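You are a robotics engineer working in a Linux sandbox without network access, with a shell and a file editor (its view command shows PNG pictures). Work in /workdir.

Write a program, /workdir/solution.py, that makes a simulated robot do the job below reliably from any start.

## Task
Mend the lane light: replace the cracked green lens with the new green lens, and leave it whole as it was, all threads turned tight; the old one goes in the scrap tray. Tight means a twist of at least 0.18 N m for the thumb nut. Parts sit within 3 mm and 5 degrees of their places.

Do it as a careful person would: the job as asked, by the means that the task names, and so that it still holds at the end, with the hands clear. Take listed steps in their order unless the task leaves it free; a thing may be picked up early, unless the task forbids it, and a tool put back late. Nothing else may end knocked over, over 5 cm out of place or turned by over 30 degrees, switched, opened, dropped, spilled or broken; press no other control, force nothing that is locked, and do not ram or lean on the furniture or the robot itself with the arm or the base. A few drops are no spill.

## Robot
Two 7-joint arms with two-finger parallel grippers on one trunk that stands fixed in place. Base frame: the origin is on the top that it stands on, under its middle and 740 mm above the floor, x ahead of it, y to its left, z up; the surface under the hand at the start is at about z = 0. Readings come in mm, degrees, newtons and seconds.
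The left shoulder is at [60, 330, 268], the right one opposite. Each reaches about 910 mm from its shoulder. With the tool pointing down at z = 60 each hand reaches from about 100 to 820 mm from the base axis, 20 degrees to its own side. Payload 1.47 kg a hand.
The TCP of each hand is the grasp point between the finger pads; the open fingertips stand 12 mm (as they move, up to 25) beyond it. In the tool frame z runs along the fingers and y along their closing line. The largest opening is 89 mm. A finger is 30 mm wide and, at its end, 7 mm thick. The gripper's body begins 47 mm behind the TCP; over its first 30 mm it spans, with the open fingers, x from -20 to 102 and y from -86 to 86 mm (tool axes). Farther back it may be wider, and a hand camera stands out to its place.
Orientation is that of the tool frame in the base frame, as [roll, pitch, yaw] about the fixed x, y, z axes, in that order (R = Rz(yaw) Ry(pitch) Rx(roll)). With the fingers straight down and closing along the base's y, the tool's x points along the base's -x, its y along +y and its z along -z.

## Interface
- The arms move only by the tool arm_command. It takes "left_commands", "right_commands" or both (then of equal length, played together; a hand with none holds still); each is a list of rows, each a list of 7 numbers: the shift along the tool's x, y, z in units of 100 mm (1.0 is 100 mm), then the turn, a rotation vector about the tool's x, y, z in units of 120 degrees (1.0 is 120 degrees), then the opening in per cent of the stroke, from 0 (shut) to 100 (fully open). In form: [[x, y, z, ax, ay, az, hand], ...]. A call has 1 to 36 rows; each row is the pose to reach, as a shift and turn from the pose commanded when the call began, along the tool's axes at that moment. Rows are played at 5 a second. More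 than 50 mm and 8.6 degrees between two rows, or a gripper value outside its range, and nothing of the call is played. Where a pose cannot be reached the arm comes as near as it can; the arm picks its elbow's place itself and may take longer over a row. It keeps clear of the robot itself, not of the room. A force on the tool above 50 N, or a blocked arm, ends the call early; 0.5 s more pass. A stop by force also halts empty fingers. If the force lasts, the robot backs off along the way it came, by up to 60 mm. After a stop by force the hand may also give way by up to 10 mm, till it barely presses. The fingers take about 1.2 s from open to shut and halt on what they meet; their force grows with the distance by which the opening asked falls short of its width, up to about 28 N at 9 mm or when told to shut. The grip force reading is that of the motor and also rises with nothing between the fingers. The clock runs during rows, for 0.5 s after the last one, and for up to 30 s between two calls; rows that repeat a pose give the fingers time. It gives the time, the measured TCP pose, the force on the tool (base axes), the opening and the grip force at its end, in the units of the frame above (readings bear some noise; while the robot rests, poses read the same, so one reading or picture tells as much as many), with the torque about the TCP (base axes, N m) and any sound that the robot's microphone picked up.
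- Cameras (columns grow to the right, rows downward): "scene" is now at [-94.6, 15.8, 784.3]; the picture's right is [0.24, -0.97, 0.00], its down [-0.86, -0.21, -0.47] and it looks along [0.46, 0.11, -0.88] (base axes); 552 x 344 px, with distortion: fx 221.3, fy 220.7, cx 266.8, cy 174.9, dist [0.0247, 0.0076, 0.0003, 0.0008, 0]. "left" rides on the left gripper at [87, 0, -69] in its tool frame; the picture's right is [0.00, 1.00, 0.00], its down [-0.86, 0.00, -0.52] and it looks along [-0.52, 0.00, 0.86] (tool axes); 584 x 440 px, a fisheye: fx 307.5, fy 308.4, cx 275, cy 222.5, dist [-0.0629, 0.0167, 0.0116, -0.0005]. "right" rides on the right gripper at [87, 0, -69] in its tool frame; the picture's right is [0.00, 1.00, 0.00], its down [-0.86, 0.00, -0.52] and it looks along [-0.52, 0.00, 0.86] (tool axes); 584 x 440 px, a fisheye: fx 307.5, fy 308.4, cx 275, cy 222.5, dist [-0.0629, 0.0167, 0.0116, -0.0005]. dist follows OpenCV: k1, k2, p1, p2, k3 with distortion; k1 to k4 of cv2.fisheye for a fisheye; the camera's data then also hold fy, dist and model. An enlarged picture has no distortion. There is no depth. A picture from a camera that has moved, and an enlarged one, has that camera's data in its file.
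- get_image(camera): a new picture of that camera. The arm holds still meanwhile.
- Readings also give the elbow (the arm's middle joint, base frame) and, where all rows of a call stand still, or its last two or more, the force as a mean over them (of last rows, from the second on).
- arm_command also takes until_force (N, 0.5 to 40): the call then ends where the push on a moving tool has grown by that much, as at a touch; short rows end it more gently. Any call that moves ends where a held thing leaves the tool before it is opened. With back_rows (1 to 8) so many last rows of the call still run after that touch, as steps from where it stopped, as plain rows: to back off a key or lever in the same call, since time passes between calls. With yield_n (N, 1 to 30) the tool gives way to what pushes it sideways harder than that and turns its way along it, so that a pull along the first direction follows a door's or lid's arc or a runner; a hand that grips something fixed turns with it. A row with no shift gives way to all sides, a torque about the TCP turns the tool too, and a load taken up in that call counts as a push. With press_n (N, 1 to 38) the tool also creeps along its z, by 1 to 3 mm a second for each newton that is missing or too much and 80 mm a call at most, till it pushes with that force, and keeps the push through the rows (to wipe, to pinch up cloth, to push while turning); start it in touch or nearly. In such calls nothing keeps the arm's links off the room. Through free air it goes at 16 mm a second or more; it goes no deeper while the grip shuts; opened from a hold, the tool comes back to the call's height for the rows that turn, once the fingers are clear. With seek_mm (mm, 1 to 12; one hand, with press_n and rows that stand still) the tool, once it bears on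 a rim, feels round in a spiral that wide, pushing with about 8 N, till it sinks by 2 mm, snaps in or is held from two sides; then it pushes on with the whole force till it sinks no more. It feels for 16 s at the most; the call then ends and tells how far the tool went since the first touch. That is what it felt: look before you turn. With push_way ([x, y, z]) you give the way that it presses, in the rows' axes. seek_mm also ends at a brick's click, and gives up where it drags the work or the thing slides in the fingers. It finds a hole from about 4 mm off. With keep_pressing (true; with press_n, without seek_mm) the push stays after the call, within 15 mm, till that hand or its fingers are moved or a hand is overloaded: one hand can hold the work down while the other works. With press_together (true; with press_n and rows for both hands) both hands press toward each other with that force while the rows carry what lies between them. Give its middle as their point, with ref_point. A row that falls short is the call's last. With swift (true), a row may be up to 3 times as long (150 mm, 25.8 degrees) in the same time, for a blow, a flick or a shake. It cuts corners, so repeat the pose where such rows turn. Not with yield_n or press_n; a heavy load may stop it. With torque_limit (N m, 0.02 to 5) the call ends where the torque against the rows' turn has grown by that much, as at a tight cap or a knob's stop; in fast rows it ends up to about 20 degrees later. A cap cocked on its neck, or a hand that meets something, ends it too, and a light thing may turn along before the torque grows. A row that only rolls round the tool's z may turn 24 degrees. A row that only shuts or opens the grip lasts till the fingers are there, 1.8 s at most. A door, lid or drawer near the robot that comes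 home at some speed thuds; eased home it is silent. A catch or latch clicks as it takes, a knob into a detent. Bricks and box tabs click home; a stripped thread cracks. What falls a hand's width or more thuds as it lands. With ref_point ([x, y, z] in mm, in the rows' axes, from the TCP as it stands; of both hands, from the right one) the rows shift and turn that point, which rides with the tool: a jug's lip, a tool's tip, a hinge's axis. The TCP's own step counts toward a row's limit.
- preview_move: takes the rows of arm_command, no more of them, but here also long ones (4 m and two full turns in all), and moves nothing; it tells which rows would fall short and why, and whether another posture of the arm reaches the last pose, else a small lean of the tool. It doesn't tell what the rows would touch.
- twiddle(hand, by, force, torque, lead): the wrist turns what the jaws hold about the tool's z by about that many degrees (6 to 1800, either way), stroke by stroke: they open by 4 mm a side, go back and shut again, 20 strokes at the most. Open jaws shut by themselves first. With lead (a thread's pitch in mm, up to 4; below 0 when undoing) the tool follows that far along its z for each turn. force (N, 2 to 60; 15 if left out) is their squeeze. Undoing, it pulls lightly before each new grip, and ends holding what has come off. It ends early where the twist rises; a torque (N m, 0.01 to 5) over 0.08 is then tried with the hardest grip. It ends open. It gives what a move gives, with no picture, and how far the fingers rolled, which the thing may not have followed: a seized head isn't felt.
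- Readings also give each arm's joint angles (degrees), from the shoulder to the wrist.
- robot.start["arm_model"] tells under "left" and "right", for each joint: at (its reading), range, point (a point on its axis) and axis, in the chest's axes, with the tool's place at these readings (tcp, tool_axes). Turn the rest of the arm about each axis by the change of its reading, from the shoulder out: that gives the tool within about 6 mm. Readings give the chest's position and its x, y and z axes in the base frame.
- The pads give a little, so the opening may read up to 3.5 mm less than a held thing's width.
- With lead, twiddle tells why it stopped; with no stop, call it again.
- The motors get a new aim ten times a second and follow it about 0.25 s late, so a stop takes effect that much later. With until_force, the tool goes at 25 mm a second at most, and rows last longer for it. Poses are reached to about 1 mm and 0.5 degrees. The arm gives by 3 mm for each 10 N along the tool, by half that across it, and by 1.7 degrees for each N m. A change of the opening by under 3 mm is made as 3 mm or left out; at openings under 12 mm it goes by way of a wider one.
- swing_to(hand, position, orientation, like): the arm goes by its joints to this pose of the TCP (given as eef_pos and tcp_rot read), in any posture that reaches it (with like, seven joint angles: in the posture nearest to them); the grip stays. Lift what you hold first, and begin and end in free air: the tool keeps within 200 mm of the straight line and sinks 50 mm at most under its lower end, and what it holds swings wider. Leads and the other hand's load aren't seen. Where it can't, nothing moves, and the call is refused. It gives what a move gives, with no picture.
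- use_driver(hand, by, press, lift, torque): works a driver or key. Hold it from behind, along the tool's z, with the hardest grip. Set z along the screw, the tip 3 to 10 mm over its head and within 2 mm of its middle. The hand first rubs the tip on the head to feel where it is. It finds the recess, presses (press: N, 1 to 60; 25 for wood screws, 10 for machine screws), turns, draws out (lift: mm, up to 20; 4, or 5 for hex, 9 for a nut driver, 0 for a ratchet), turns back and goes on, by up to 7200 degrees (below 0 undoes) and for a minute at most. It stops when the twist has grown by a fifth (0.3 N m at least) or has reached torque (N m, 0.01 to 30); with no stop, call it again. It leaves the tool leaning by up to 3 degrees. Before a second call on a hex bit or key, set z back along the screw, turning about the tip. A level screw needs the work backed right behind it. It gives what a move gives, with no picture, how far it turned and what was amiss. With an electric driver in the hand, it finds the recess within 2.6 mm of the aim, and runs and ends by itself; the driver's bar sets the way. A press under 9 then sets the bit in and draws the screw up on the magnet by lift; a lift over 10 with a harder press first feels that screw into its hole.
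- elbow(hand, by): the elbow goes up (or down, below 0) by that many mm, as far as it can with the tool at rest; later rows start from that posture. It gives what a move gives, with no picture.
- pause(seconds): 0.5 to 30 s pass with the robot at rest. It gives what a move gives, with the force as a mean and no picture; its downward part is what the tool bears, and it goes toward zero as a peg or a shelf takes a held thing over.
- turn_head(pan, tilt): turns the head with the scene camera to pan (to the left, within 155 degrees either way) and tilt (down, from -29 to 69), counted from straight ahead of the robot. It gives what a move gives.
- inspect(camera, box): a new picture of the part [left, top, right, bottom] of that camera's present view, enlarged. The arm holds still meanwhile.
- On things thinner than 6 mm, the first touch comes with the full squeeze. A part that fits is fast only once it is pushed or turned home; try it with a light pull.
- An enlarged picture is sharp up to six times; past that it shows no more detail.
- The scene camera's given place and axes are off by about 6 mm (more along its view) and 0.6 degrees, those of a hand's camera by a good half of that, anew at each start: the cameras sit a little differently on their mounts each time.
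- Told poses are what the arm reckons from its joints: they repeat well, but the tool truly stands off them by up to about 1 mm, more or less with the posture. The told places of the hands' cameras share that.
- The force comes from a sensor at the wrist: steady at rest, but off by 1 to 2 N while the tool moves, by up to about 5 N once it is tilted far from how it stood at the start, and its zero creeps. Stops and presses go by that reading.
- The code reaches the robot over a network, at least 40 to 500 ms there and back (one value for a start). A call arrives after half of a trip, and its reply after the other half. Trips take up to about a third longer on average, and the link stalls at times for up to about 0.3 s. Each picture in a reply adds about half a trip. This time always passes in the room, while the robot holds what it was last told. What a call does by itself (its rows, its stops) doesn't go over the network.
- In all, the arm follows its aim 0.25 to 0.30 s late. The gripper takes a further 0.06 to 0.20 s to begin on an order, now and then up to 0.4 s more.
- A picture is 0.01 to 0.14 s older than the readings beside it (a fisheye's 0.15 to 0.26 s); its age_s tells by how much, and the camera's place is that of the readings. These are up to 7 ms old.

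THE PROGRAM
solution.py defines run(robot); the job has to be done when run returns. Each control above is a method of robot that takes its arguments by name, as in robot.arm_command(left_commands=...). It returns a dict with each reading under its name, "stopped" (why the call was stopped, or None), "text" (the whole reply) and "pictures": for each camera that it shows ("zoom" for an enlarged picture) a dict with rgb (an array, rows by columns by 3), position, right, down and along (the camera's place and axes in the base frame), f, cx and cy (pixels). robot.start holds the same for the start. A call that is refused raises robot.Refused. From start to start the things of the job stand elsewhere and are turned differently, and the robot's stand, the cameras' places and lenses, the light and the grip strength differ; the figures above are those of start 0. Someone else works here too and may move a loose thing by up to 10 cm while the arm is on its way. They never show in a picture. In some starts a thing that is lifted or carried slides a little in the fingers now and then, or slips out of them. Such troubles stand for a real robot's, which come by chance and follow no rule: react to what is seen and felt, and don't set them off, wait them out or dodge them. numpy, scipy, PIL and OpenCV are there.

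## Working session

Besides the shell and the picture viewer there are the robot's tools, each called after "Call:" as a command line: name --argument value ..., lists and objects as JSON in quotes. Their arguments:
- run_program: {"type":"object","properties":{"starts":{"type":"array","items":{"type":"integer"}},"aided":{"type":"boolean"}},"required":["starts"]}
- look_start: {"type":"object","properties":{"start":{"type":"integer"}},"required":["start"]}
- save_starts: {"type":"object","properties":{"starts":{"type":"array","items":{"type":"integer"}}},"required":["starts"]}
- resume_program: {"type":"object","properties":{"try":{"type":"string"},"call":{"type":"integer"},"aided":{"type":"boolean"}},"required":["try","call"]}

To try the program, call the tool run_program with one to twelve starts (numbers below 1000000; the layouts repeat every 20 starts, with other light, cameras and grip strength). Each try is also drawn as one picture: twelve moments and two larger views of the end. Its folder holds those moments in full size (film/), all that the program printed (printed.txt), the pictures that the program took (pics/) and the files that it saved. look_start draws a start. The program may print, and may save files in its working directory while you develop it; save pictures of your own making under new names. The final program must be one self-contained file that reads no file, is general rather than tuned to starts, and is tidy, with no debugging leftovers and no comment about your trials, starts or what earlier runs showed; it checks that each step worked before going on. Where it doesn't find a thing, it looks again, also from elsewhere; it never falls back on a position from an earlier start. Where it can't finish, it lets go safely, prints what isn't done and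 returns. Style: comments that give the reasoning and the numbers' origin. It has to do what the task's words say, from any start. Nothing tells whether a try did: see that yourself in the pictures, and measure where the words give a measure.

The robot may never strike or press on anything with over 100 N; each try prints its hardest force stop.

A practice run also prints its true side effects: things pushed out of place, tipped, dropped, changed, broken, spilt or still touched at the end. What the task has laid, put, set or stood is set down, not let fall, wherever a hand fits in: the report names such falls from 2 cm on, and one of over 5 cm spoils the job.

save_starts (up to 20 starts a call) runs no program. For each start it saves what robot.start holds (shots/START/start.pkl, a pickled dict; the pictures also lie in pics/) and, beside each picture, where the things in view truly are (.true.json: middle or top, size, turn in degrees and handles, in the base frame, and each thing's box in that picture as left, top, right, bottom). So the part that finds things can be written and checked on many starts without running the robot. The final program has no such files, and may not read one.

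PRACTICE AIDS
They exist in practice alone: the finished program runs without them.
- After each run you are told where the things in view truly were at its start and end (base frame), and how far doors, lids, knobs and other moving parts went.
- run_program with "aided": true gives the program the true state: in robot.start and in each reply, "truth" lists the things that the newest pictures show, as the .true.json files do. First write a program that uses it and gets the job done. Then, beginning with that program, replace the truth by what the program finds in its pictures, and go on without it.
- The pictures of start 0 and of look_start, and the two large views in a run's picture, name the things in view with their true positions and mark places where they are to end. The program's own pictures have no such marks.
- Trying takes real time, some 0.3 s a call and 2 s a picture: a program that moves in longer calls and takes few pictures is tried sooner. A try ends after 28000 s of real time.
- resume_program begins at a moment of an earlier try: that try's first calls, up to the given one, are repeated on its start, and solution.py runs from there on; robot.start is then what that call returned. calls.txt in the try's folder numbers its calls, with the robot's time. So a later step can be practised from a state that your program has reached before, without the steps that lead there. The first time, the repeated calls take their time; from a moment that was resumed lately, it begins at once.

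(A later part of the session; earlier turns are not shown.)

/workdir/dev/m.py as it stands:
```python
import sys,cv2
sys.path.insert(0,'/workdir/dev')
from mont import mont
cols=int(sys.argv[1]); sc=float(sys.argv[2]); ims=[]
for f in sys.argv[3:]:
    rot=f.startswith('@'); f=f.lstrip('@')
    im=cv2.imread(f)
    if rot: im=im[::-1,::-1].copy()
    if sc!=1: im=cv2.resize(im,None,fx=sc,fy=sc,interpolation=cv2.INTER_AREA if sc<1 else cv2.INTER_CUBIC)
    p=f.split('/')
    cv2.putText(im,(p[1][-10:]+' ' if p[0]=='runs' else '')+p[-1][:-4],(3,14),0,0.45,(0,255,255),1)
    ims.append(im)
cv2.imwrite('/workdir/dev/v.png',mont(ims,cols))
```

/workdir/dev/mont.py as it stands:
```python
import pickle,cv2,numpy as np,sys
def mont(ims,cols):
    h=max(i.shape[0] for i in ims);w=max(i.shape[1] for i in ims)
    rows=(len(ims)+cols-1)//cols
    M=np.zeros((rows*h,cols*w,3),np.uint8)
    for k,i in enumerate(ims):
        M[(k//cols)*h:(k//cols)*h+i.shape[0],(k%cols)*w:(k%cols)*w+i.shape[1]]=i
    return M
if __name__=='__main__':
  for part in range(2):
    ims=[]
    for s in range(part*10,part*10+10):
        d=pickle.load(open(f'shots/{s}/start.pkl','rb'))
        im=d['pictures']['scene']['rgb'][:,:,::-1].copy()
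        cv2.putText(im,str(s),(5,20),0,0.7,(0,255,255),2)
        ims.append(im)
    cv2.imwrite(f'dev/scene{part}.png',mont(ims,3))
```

View /workdir/dev/scene0.png

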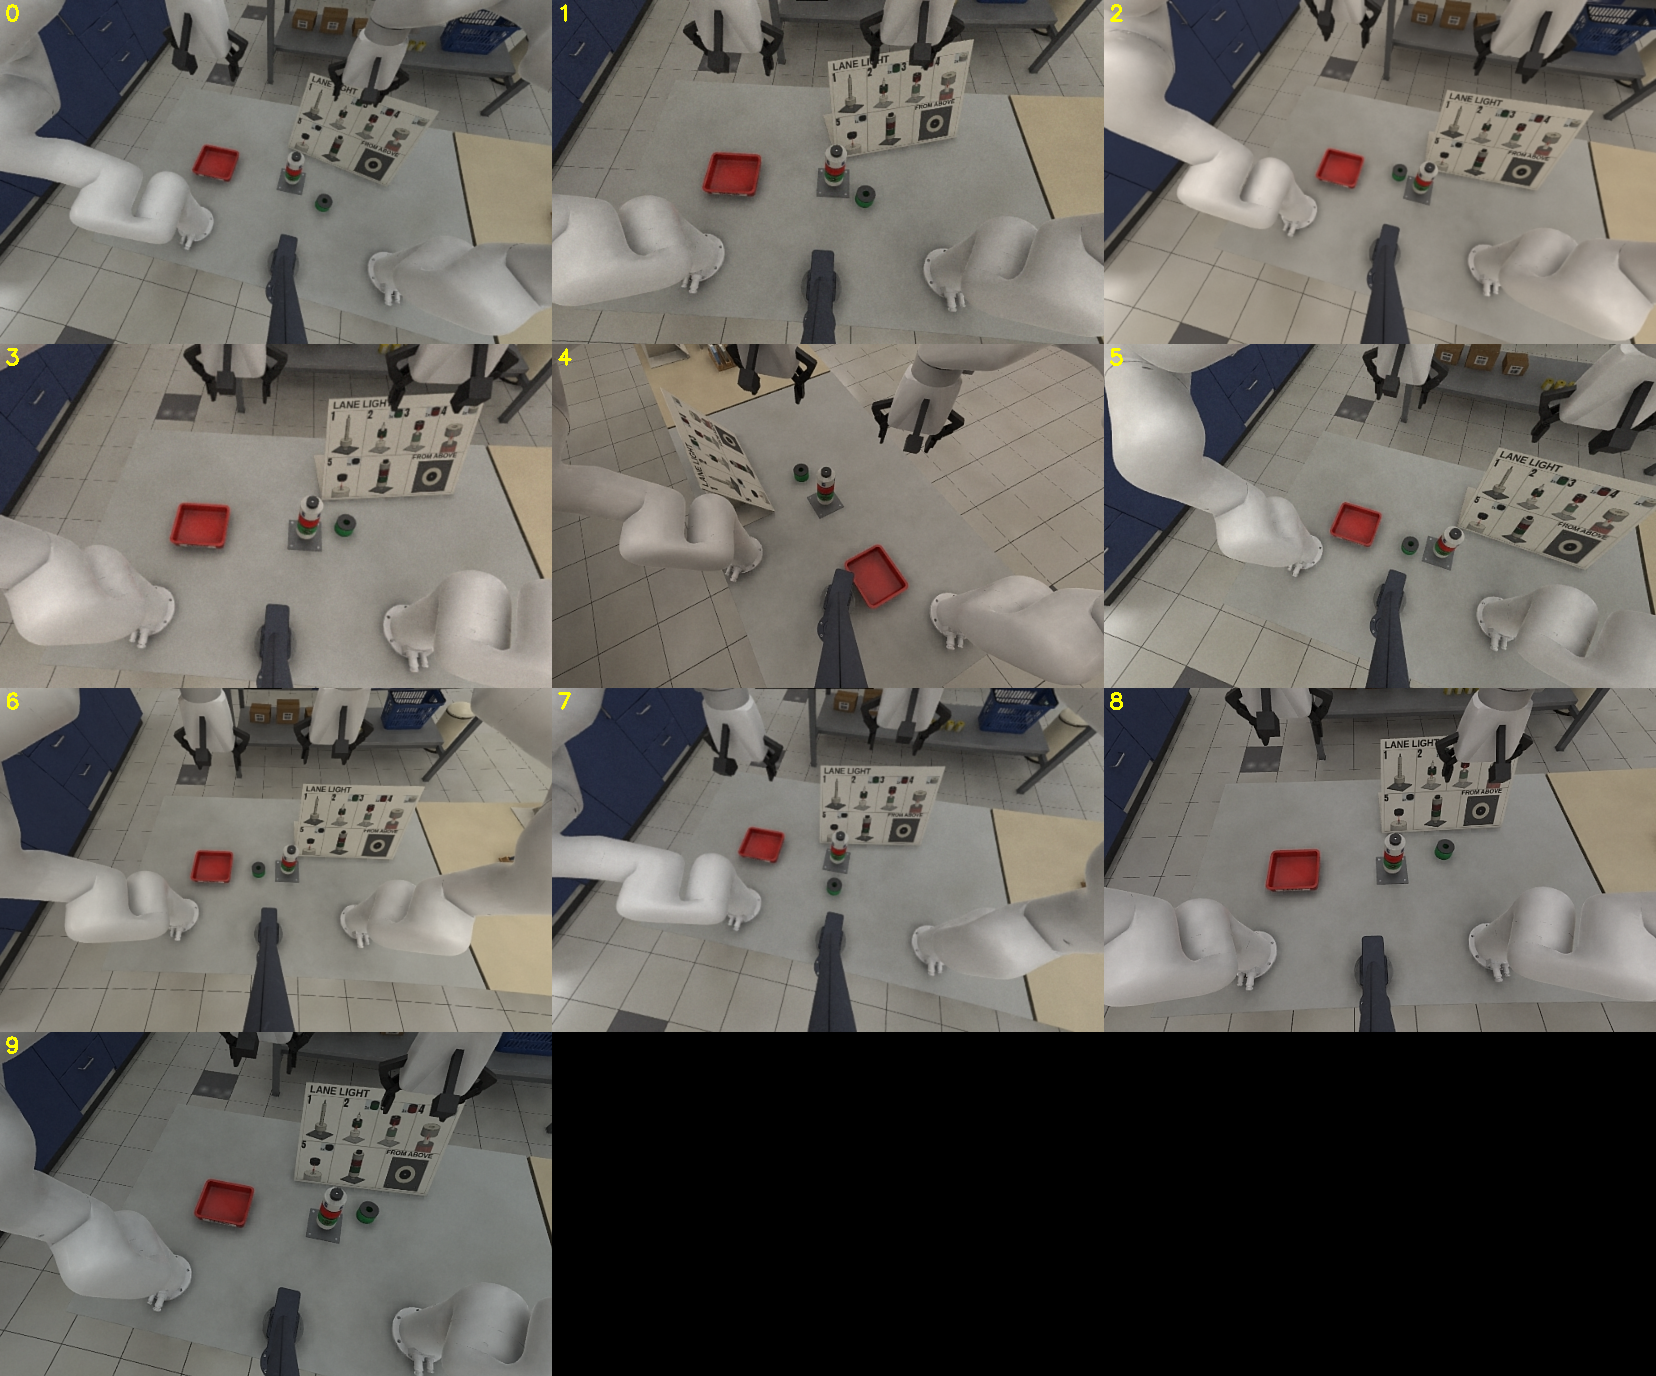

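```bash
cd /workdir && python dev/kin0.py 2>&1 | head -90; cat dev/e5.py; python - <<'E'
import json
for s in range(20):
    T={x['name']:x for c in ['scene','left','right'] for x in json.load(open(f'shots/{s}/pics/000_{c}.true.json'))['things']}
    f=lambda n:(T[n].get('centre',T[n].get('top'))[:2],T[n]['yaw']) if n in T else None
    print(s,'light',f('thumb nut'),'lens',f('green lens'),'tray',f('scrap tray'),'leaf',f('leaflet'))
print(T)
E
```

```text
[ -40.7  330.  1150.3]
[[-1.  0.  0.]
 [-0. -1. -0.]
 [ 0. -0.  1.]]
[[  60.   330.   268. ]
 [  60.   330.   268. ]
 [  60.1  330.   561. ]
 [ 112.6  330.   561. ]
 [  35.1  330.   903.5]
 [  35.1  330.   903.5]
 [ -40.8  330.  1000.5]]
[[ 0.  0. -1.]
 [-0.  1.  0.]
 [-0.  0. -1.]
 [-0.  1.  0.]
 [-0.  0. -1.]
 [-0.  1.  0.]
 [-0.  0. -1.]]
[ -41.1 -330.  1150.2]
[[-1. -0. -0.]
 [ 0. -1.  0.]
 [-0.  0.  1.]]
[[  60.  -330.   268. ]
 [  60.  -330.   268. ]
 [  60.  -330.1  561. ]
 [ 112.6 -330.   561. ]
 [  35.  -330.   903.4]
 [  35.  -330.   903.4]
 [ -41.1 -330.  1000.4]]
[[ 0.  0.  1.]
 [ 0.  1.  0.]
 [ 0.  0.  1.]
 [ 0.  1.  0.]
 [-0. -0.  1.]
 [ 0.  1.  0.]
 [-0.  0.  1.]]
[ -40.9 -329.8 1150.4] [[  60.  -330.   268. ]
 [  60.  -330.   268. ]
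 [  60.  -330.   561.1]
 [ 112.6 -330.   561.1]
 [  35.1 -329.9  903.6]
 [  35.1 -329.9  903.6]
 [ -40.9 -329.9 1000.6]]
[ -40.8 -329.9 1150.4] [[  60.  -330.   268. ]
 [  60.  -330.   268. ]
 [  60.  -330.   561.1]
 [ 112.5 -330.1  561.1]
 [  35.1 -330.   903.6]
 [  35.1 -330.   903.6]
 [ -40.8 -330.  1000.6]]
[  50.8   -7.8    4.1  115.2    0.6   72.6 -125.3] [50.3, -7.9, 4.7, 115.2, 0.6, 72.6, -125.3]
[  50.8   -5.1    4.3  124.8    0.4   60.2 -125.1] [49.9, -5.1, 5.1, 124.9, 0.5, 60.2, -125.2]
[  50.8   -7.8    4.1  115.2    0.6   72.6 -125.3] 0
[  48.7  -42.2   -0.7  142.3   -0.5   79.9 -131.7] [48.8, -42.3, -0.7, 142.3, -0.5, 79.9, -131.6]
[  50.1  -28.8    1.6  159.3    1.    49.5 -129.1] [50.5, -28.7, 1.2, 159.2, 0.7, 49.6, -128.9]
[130.5 -42.8 -51.8 136.1 -33.3  76.3 -83.6] [130.9, -43.0, -52.0, 136.1, -33.6, 76.6, -83.6] [200.1 -10.8 239.3]
[153.  -25.  -92.4 150.8 -44.7  36.9 -81.2] [153.4, -25.4, -92.8, 150.7, -45.4, 37.3, -81.0] [200.6 -10.7  44.1]
0 [81.5, -46.1, -28.3, 106.6, -22.0, 114.1, -128.4] [44.2, -13.4, -5.9, 104.8, -1.4, 88.6, -141.6] [(221, 267, 175, (344, 552)), (308, 275, 222, (440, 584)), (308, 275, 222, (440, 584))]
      [ 88.    0.3 -70.2] [-0.516, -0.0, 0.857] [-0.002, 1.0, -0.001]      [ 85.7  -0.3 -68.6] [-0.516, -0.0, 0.857] [-0.002, 1.0, -0.001][-94.6  15.8 784.3]
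1 [54.1, -28.5, -17.9, 113.1, -8.5, 94.2, -142.4] [59.6, -19.7, -20.2, 104.3, -6.7, 94.3, -140.0] [(278, 267, 175, (344, 552)), (308, 275, 222, (440, 584)), (308, 275, 222, (440, 584))]
      [ 88.1   0.2 -70.2] [-0.519, 0.0, 0.855] [-0.0, 1.0, -0.0]      [ 85.9  -0.4 -68.4] [-0.518, 0.0, 0.855] [0.0, 1.0, -0.0][-91.8   4.1 785.3]
2 [84.2, -30.2, -44.0, 97.9, -21.1, 103.8, -140.9] [57.4, -18.7, -18.9, 96.6, -6.2, 101.1, -141.8] [(221, 267, 175, (344, 552)), (308, 275, 222, (440, 584)), (308, 275, 222, (440, 584))]
      [ 88.   -0.2 -70.1] [-0.516, -0.0, 0.856] [-0.001, 1.0, -0.0]      [ 86.1  -0.1 -68.8] [-0.517, -0.0, 0.856] [-0.001, 1.0, -0.0][-97.5  17.5 782.2]
3 [49.5, -13.3, -11.1, 97.4, -2.6, 95.8, -141.5] [69.5, -34.7, -26.0, 103.3, -15.2, 107.7, -137.0] [(289, 267, 175, (344, 552)), (308, 275, 222, (440, 584)), (308, 275, 222, (440, 584))]
      [ 86.7  -0.1 -67.9] [-0.517, 0.001, 0.856] [0.002, 1.0, 0.0]      [ 85.8  -0.2 -68.6] [-0.516, 0.002, 0.857] [0.002, 1.0, -0.001][-90.6   5.2 786.5]
4 [64.3, -40.9, -23.3, 112.7, -15.6, 105.2, -138.0] [43.3, -18.3, 3.5, 111.7, 1.1, 86.6, -133.5] [(248, 267, 175, (344, 552)), (308, 275, 222, (440, 584)), (308, 275, 222, (440, 584))]
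      [ 87.8   0.  -70.2] [-0.518, 0.002, 0.855] [0.002, 1.0, -0.001]      [ 85.7  -0.6 -68.7] [-0.518, 0.001, 0.855] [0.002, 1.0, -0.0][-97.6  18.4 782.3]
5 [51.0, -15.7, -13.2, 98.1, -3.6, 97.2, -142.1] [69.2, -35.5, -26.0, 106.3, -15.4, 105.9, -136.8] [(228, 267, 175, (344, 552)), (308, 275, 222, (440, 584)), (308, 275, 222, (440, 584))]
      [ 88.2   0.  -70.1] [-0.518, 0.001, 0.856] [0.0, 1.0, -0.001]      [ 85.7  -0.1 -68.9] [-0.516, 0.0, 0.856] [-0.0, 1.0, -0.0][-99.8  20.4 781. ]
6 [67.7, -23.0, -26.1, 102.6, -10.0, 98.2, -138.0] [61.5, -17.0, -21.6, 95.6, -6.3, 100.2, -140.3] [(204, 267, 175, (344, 552)), (308, 275, 222, (440, 584)), (308, 275, 222, (440, 584))]
      [ 87.8  -0.3 -70.4] [-0.517, -0.001, 0.856] [-0.002, 1.0, -0.0]      [ 85.7  -0.3 -68.7] [-0.517, -0.001, 0.856] [-0.001, 1.0, -0.0][-94.9   2.2 782.4]
7 [73.6, -52.2, -26.2, 119.3, -21.6, 108.5, -130.4] [35.9, -4.1, 3.9, 83.0, 0.3, 101.1, -140.1] [(216, 267, 175, (344, 552)), (308, 275, 222, (440, 584)), (308, 275, 222, (440, 584))]
      [ 88.2   0.2 -70.4] [-0.518, 0.001, 0.855] [0.0, 1.0, -0.001]      [ 85.7   0.1 -68.8] [-0.518, 0.001, 0.855] [0.001, 1.0, -0.001][-95.6  13.6 782.9]
8 [65.1, -19.5, -24.4, 95.9, -8.1, 101.8, -139.6] [63.5, -39.1, -24.6, 120.6, -15.3, 95.7, -137.6] [(270, 267, 175, (344, 552)), (308, 275, 222, (440, 584)), (308, 275, 222, (440, 584))]
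      [ 88.2  -0.1 -70.3] [-0.517, 0.001, 0.856] [0.001, 1.0, -0.001]      [ 85.8  -0.3 -68.5] [-0.516, 0.001, 0.856] [0.0, 1.0, -0.001][-91.2  -2.6 785.7]
9 [43.7, -14.3, -8.2, 91.1, -1.9, 103.0, -144.5] [69.8, -26.1, -27.6, 105.9, -11.7, 97.4, -136.8] [(287, 267, 175, (344, 552)), (308, 275, 222, (440, 584)), (308, 275, 222, (440, 584))]
      [ 88.2   0.  -70.2] [-0.516, 0.0, 0.857] [-0.0, 1.0, -0.001]      [ 85.9  -0.  -68.6] [-0.515, 0.001, 0.857] [0.001, 1.0, -0.001][-92.9  14.5 785.5]
10 [40.1, -14.8, 7.3, 103.6, 1.8, 91.1, -132.8] [59.9, -50.3, -20.8, 120.1, -16.6, 107.7, -138.9] [(246, 267, 175, (344, 552)), (308, 275, 222, (440, 584)), (308, 275, 222, (440, 584))]
      [ 88.   -0.1 -70.3] [-0.516, -0.0, 0.856] [-0.001, 1.0, -0.0]      [ 85.4   0.1 -68.7] [-0.517, -0.0, 0.856] [-0.001, 1.0, -0.0][-93.3   3.6 783.8]
11 [41.6, -18.4, 4.8, 111.0, 1.5, 87.3, -134.0] [73.3, -55.3, -34.3, 118.9, -29.3, 108.5, -138.1] [(237, 267, 175, (344, 552)), (308, 275, 222, (440, 584)), (308, 275, 222, (440, 584))]
      [ 88.    0.2 -70.7] [-0.516, -0.001, 0.857] [-0.002, 1.0, 0.0]      [ 85.8  -0.5 -68.4] [-0.517, -0.0, 0.856] [-0.001, 1.0, -0.0][-93.6 -12.9 784.7]
12 [74.9, -27.4, -29.9, 97.3, -13.8, 106.2, -136.1] [70.7, -23.9, -27.9, 97.4, -11.2, 103.7, -137.8] [(207, 267, 175, (344, 552)), (308, 275, 222, (440, 584)), (308, 275, 222, (440, 584))]
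      [ 88.1  -0.2 -70.6] [-0.518, 0.0, 0.856] [0.0, 1.0, 0.0]      [ 85.7  -0.1 -68.5] [-0.518, -0.0, 0.856] [0.0, 1.0, 0.0][-92.8  14.7 785.7]
13 [29.1, 9.2, 11.1, 81.6, -1.8, 89.5, -139.9] [70.2, -36.9, -25.9, 104.5, -16.1, 108.8, -136.3] [(219, 267, 175, (344, 552)), (308, 275, 222, (440, 584)), (308, 275, 222, (440, 584))]
      [ 88.    0.2 -70.3] [-0.519, -0.001, 0.855] [0.0, 1.0, 0.001]      [ 85.7   0.2 -68.5] [-0.519, -0.002, 0.855] [0.0, 1.0, 0.002][-92.6 -11.9 785.4]
14 [36.2, -1.6, 6.5, 84.5, 0.1, 97.1, -137.3] [-57.9, -33.5, 29.6, 116.8, 15.7, 93.1, 148.4] [(212, 267, 175, (344, 552)), (308, 275, 222, (440, 584)), (308, 275, 222, (440, 584))]
      [ 87.9  -0.2 -70.2] [-0.518, -0.001, 0.855] [-0.001, 1.0, 0.001]      [ 85.7  -0.4 -68.6] [-0.518, -0.001, 0.855] [0.0, 1.0, 0.001][-93.5 -12.7 784.7]
15 [46.7, -7.9, 3.4, 87.0, 0.5, 100.9, -129.9] [-96.8, -17.8, 30.9, 111.1, 9.1, 84.4, 112.0] [(273, 267, 175, (344, 552)), (308, 275, 222, (440, 584)), (308, 275, 222, (440, 584))]
      [ 88.1   0.1 -70.3] [-0.517, 0.0, 0.856] [-0.001, 1.0, -0.001]      [ 85.8  -0.2 -68.5] [-0.517, 0.001, 0.856] [-0.001, 1.0, -0.001][-98.   -0.1 779.7]
16 [36.3, -2.4, 6.8, 90.0, 0.3, 92.5, -136.9] [66.5, -42.2, -22.9, 106.2, -16.4, 112.8, -137.4] [(207, 267, 175, (344, 552)), (308, 275, 222, (440, 584)), (308, 275, 222, (440, 584))]
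def run(robot):
    r=robot.pause(seconds=0.5); robot.start.update(r)
    a=Arm(robot,'right'); l=Arm(robot,'left')
    x,y=310,30
    r=a.take(robot.swing_to(hand='right',position=[x,y,300],orientation=[180,0,180],like=[55,-7,0,120,0,67,-125])); print(short(r)); a.cp=np.array([x,y,300.]); a.cR=Rdown(180)
    # how low can a leaning hand go
    for tilt in (40,45,50):
        R=Rt(250,tilt) if 0 else Rt(180,tilt)
        a.move([330,-150,300],R,grip=63)
        break
    a.move([290,-220,300],Rt(150,0))
    a.move([290,-220,70])
    a.move([290,-220,10],step=3,until_force=3)
    a.move([290,-220,300])
    a.move([500,70,300],Rt(150,0)); 
    r=a.take(robot.swing_to(hand='right',position=[x,y,300],orientation=[180,0,180],like=[55,-7,0,120,0,67,-125])); a.cp=np.array([x,y,300.]); a.cR=Rdown(180)
    R=Rt(-20,42); off=-8*R[:,2]; g=np.array([241,-101,0.])
    a.move([241,-101,300],Rt(90,0),grip=90)
    R=Rt(70,42); off=-8*R[:,2]
    R=Rt(130,42); off=-8*R[:,2]
    a.move(g+[0,0,240]+off,R,show=True)
    a.move(g+[0,0,100]+off,R,step=5,until_force=5)
    pic(robot,'right','d0',g+[0,0,25],50)
    a.move(g+[0,0,5]+off,R,step=4,until_force=3)
    a.move(g+[0,0,25]+off,R)
    pic(robot,'right','d1',g+[0,0,21],45)
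    a.move(grip=0,hold=3)
    a.move(g+[0,0,225]+off)
    R=Rt(160,42); off=-8*R[:,2]
    a.move(np.array([x,y,225])+off,R)
    pic(robot,'right','d2',[x,y,205],55)
    a.move(np.array([x+4,y,215])+off,R)
    a.move(np.array([x+4,y,140])+off,R,step=4,until_force=8,show=True)
    r=robot.pause(seconds=0.5); print(short(r))
    pic(robot,'right','d3',[x,y,170],55)
    a.cR=R
    a.move(np.array([x,y,190])+off,R,step=4)
    a.move(np.array([x,y,70])+off,R,step=4,until_force=8)
    a.move(grip=90,hold=3)
    pic(robot,'right','d4',[x,y,80],55)
    a.cR=R
    a.move(np.array([x,y,240])+off,R)
    a.move([430,150,240],Rdown(180))
    a.move([430,150,42.5],step=20)
    a.move(grip=0,hold=3)
    a.move([430,150,245])
    a.move([x,y,245])
    a.move([x,y,130],step=4,until_force=6); a.cR=Rdown(180)
    a.move(grip=90,hold=3)
    a.move([x,y,240])
    a.move([309,172,240])
    a.move([309,172,28],step=20)
    a.move(grip=0,hold=3)
    a.move([309,172,240])
    a.move([x,y,240])
    a.move([x,y,160],step=4,until_force=6); a.cR=Rdown(180)
    a.move(grip=90,hold=3)
    a.move([x,y,240])
    a.move([201,-10,240],grip=60)
    a.move([201,-10,27],step=20)
    a.move(grip=0,hold=3)
    pic(robot,'right','d5',[201,-10,10],35)
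    a.move([201,-10,240])
    a.move([x,y,240])
    a.move([x,y,218],step=10)
    pic(robot,'right','d6',[x,y,195],40)
    a.move([x,y,195],step=2,until_force=4); a.cR=Rdown(180)
    pic(robot,'right','d7',[x,y,190],40)
    for k in range(4):
        r=a.take(robot.twiddle(hand='right',by=1800,lead=1.0,force=20,torque=0.28)); print(short(r))
        pic(robot,'right','e%d'%k,[x,y,180],40)
        if r['stopped']: break
0 light ([310.0, 30.0], -90.0) lens ([241.0, -101.0], -176.0) tray ([310.0, 340.0], -90.0) leaf ([513.0, -147.0], -103.0)
1 light ([310.0, -20.0], -90.0) lens ([260.0, -115.0], -134.0) tray ([310.0, 290.0], -90.0) leaf ([544.0, -201.0], -74.0)
2 light ([260.0, -70.0], -90.0) lens ([303.0, 15.0], -92.0) tray ([260.0, 240.0], -90.0) leaf ([461.0, -280.0], -87.0)
3 light ([310.0, -70.0], -90.0) lens ([341.0, -186.0], 166.0) tray ([310.0, 240.0], -90.0) leaf None
4 light ([325.0, 127.0], 45.0) lens ([412.0, 245.0], 125.0) tray ([106.0, -92.0], 45.0) leaf ([318.0, 503.0], 45.0)
5 light ([210.0, -120.0], -90.0) lens ([194.0, -16.0], -28.0) tray ([210.0, 190.0], -90.0) leaf ([413.0, -377.0], -93.0)
6 light ([260.0, -70.0], -90.0) lens ([252.0, 50.0], -46.0) tray ([260.0, 240.0], -90.0) leaf ([429.0, -315.0], -90.0)
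7 light ([310.0, 30.0], -90.0) lens ([191.0, 21.0], 60.0) tray ([310.0, 340.0], -90.0) leaf ([509.0, -74.0], -80.0)
8 light ([310.0, -70.0], -90.0) lens ([370.0, -247.0], -17.0) tray ([310.0, 240.0], -90.0) leaf ([556.0, -253.0], -89.0)
9 light ([310.0, -70.0], -90.0) lens ([370.0, -189.0], -22.0) tray ([310.0, 240.0], -90.0) leaf ([561.0, -154.0], -86.0)
10 light ([310.0, -120.0], -90.0) lens ([318.0, -315.0], 158.0) tray ([310.0, 190.0], -90.0) leaf None
11 light ([310.0, -170.0], -90.0) lens ([445.0, -146.0], 115.0) tray ([310.0, 140.0], -90.0) leaf ([601.0, -370.0], -90.0)
12 light ([310.0, -20.0], -90.0) lens ([356.0, -155.0], 28.0) tray ([310.0, 290.0], -90.0) leaf ([567.0, -217.0], -95.0)
13 light ([310.0, -120.0], -90.0) lens ([351.0, -316.0], 21.0) tray ([310.0, 190.0], -90.0) leaf ([592.0, -295.0], -89.0)
14 light ([310.0, -170.0], -90.0) lens ([185.0, -138.0], -174.0) tray ([310.0, 140.0], -90.0) leaf ([512.0, -478.0], -82.0)
15 light ([210.0, -70.0], -90.0) lens ([254.0, -355.0], -97.0) tray ([210.0, 240.0], -90.0) leaf None
16 light ([310.0, -170.0], -90.0) lens ([446.0, -157.0], 135.0) tray ([310.0, 140.0], -90.0) leaf None
17 light ([260.0, -20.0], -90.0) lens ([212.0, -125.0], 73.0) tray ([260.0, 290.0], -90.0) leaf ([474.0, -151.0], -89.0)
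18 light ([310.0, 30.0], -90.0) lens ([310.0, -107.0], 122.0) tray ([310.0, 340.0], -90.0) leaf ([598.0, -180.0], -88.0)
19 light ([260.0, -120.0], -90.0) lens ([265.0, -361.0], -176.0) tray ([260.0, 190.0], -90.0) leaf ([542.0, -215.0], -90.0)
{'green lens': {'name': 'green lens', 'centre': [265.0, -361.0, 21.0], 'size': [56.0, 56.0, 42.0], 'yaw': -176.0, 'tilt': 0, 'foot_top_z': [0.0, 42.0], 'box': [229, 59, 274, 101]}, 'red lens': {'name': 'red lens', 'centre': [260.0, -120.0, 119.0], 'size': [56.0, 56.0, 42.0], 'yaw': -90.0, 'tilt': 0, 'foot_top_z': [98.0, 140.0], 'box': [421, 70, 468, 126]}, 'number drum': {'name': 'number drum', 'centre': [260.0, -120.0, 155.0], 'size': [56.0, 56.0, 30.0], 'yaw': -90.0, 'tilt': 0, 'foot_top_z': [140.0, 170.0], 'box': [436, 72, 500, 139]}, 'thumb nut': {'name': 'thumb nut', 'centre': [260.0, -120.0, 178.0], 'size': [32.0, 32.0, 17.0], 'yaw': -90.0, 'tilt': 0, 'foot_top_z': [170.0, 187.0], 'box': [463, 91, 499, 130]}, 'cracked green lens': {'name': 'cracked green lens', 'centre': [260.0, -120.0, 77.0], 'size': [56.0, 56.0, 42.0], 'yaw': -90.0, 'tilt': 0, 'foot_top_z': [56.0, 98.0], 'box': [408, 68, 450, 117]}, 'scrap tray': {'name': 'scrap tray', 'top': [260.0, 190.0, 4.0], 'size': [136.0, 116.0], 'yaw': -90.0}, 'leaflet': {'name': 'leaflet', 'centre': [542.0, -215.0, 133.0], 'size': [420.0, 193.0, 265.0], 'yaw': -90.0, 'tilt': 0, 'foot_top_z': [0.0, 265.0], 'box': [194, 193, 502, 390]}}
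```

```bash
cd /workdir && ls runs/00*/ | head -150 | tr '\n' ' '; python dev/m.py 4 0.7 $(ls runs/006_start0/d*.png | head -16)
```

```text
runs/002_start0/: above.pkl above.png above2.pkl above2.png above2_z.pkl above2_z.png above_z.pkl above_z.png calls.txt film film.png g.pkl g.png g_z.pkl g_z.png l_light.pkl l_light.png leaf.pkl leaf.png leaf2.pkl leaf2.png leaf3.pkl leaf3.png pics printed.txt sc_light.pkl sc_light.png side_z.pkl side_z.png solution.py  runs/003_start0/: a0.pkl a0.png a0_z.pkl a0_z.png a1.pkl a1.png a1_z.pkl a1_z.png a2.pkl a2.png a2_z.pkl a2_z.png a3.pkl a3.png a3_z.pkl a3_z.png calls.txt film film.png pics printed.txt solution.py  runs/004_start0/: b0.pkl b0.png b0_z.pkl b0_z.png b1.pkl b1.png b1_z.pkl b1_z.png b2.pkl b2.png b2_z.pkl b2_z.png b3.pkl b3.png b3_z.pkl b3_z.png b4.pkl b4.png b4_z.pkl b4_z.png b5.pkl b5.png b5_z.pkl b5_z.png b6.pkl b6.png b6_z.pkl b6_z.png calls.txt film film.png pics printed.txt solution.py  runs/005_start0/: c0.pkl c0.png c0_z.pkl c0_z.png c1.pkl c1.png c10s.pkl c10s.png c10s_z.pkl c10s_z.png c1_z.pkl c1_z.png c2.pkl c2.png c2_z.pkl c2_z.png c3.pkl c3.png c3_z.pkl c3_z.png c4.pkl c4.png c4_z.pkl c4_z.png c5.pkl c5.png c5_z.pkl c5_z.png c6.pkl c6.png c6_z.pkl c6_z.png c6s.pkl c6s.png c6s_z.pkl c6s_z.png c7.pkl c7.png c7_z.pkl c7_z.png c8.pkl c8.png c8_z.pkl c8_z.png c9.pkl c9.png c9s.pkl c9s.png c9s_z.pkl c9s_z.png calls.txt film film.png pics printed.txt solution.py  
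```

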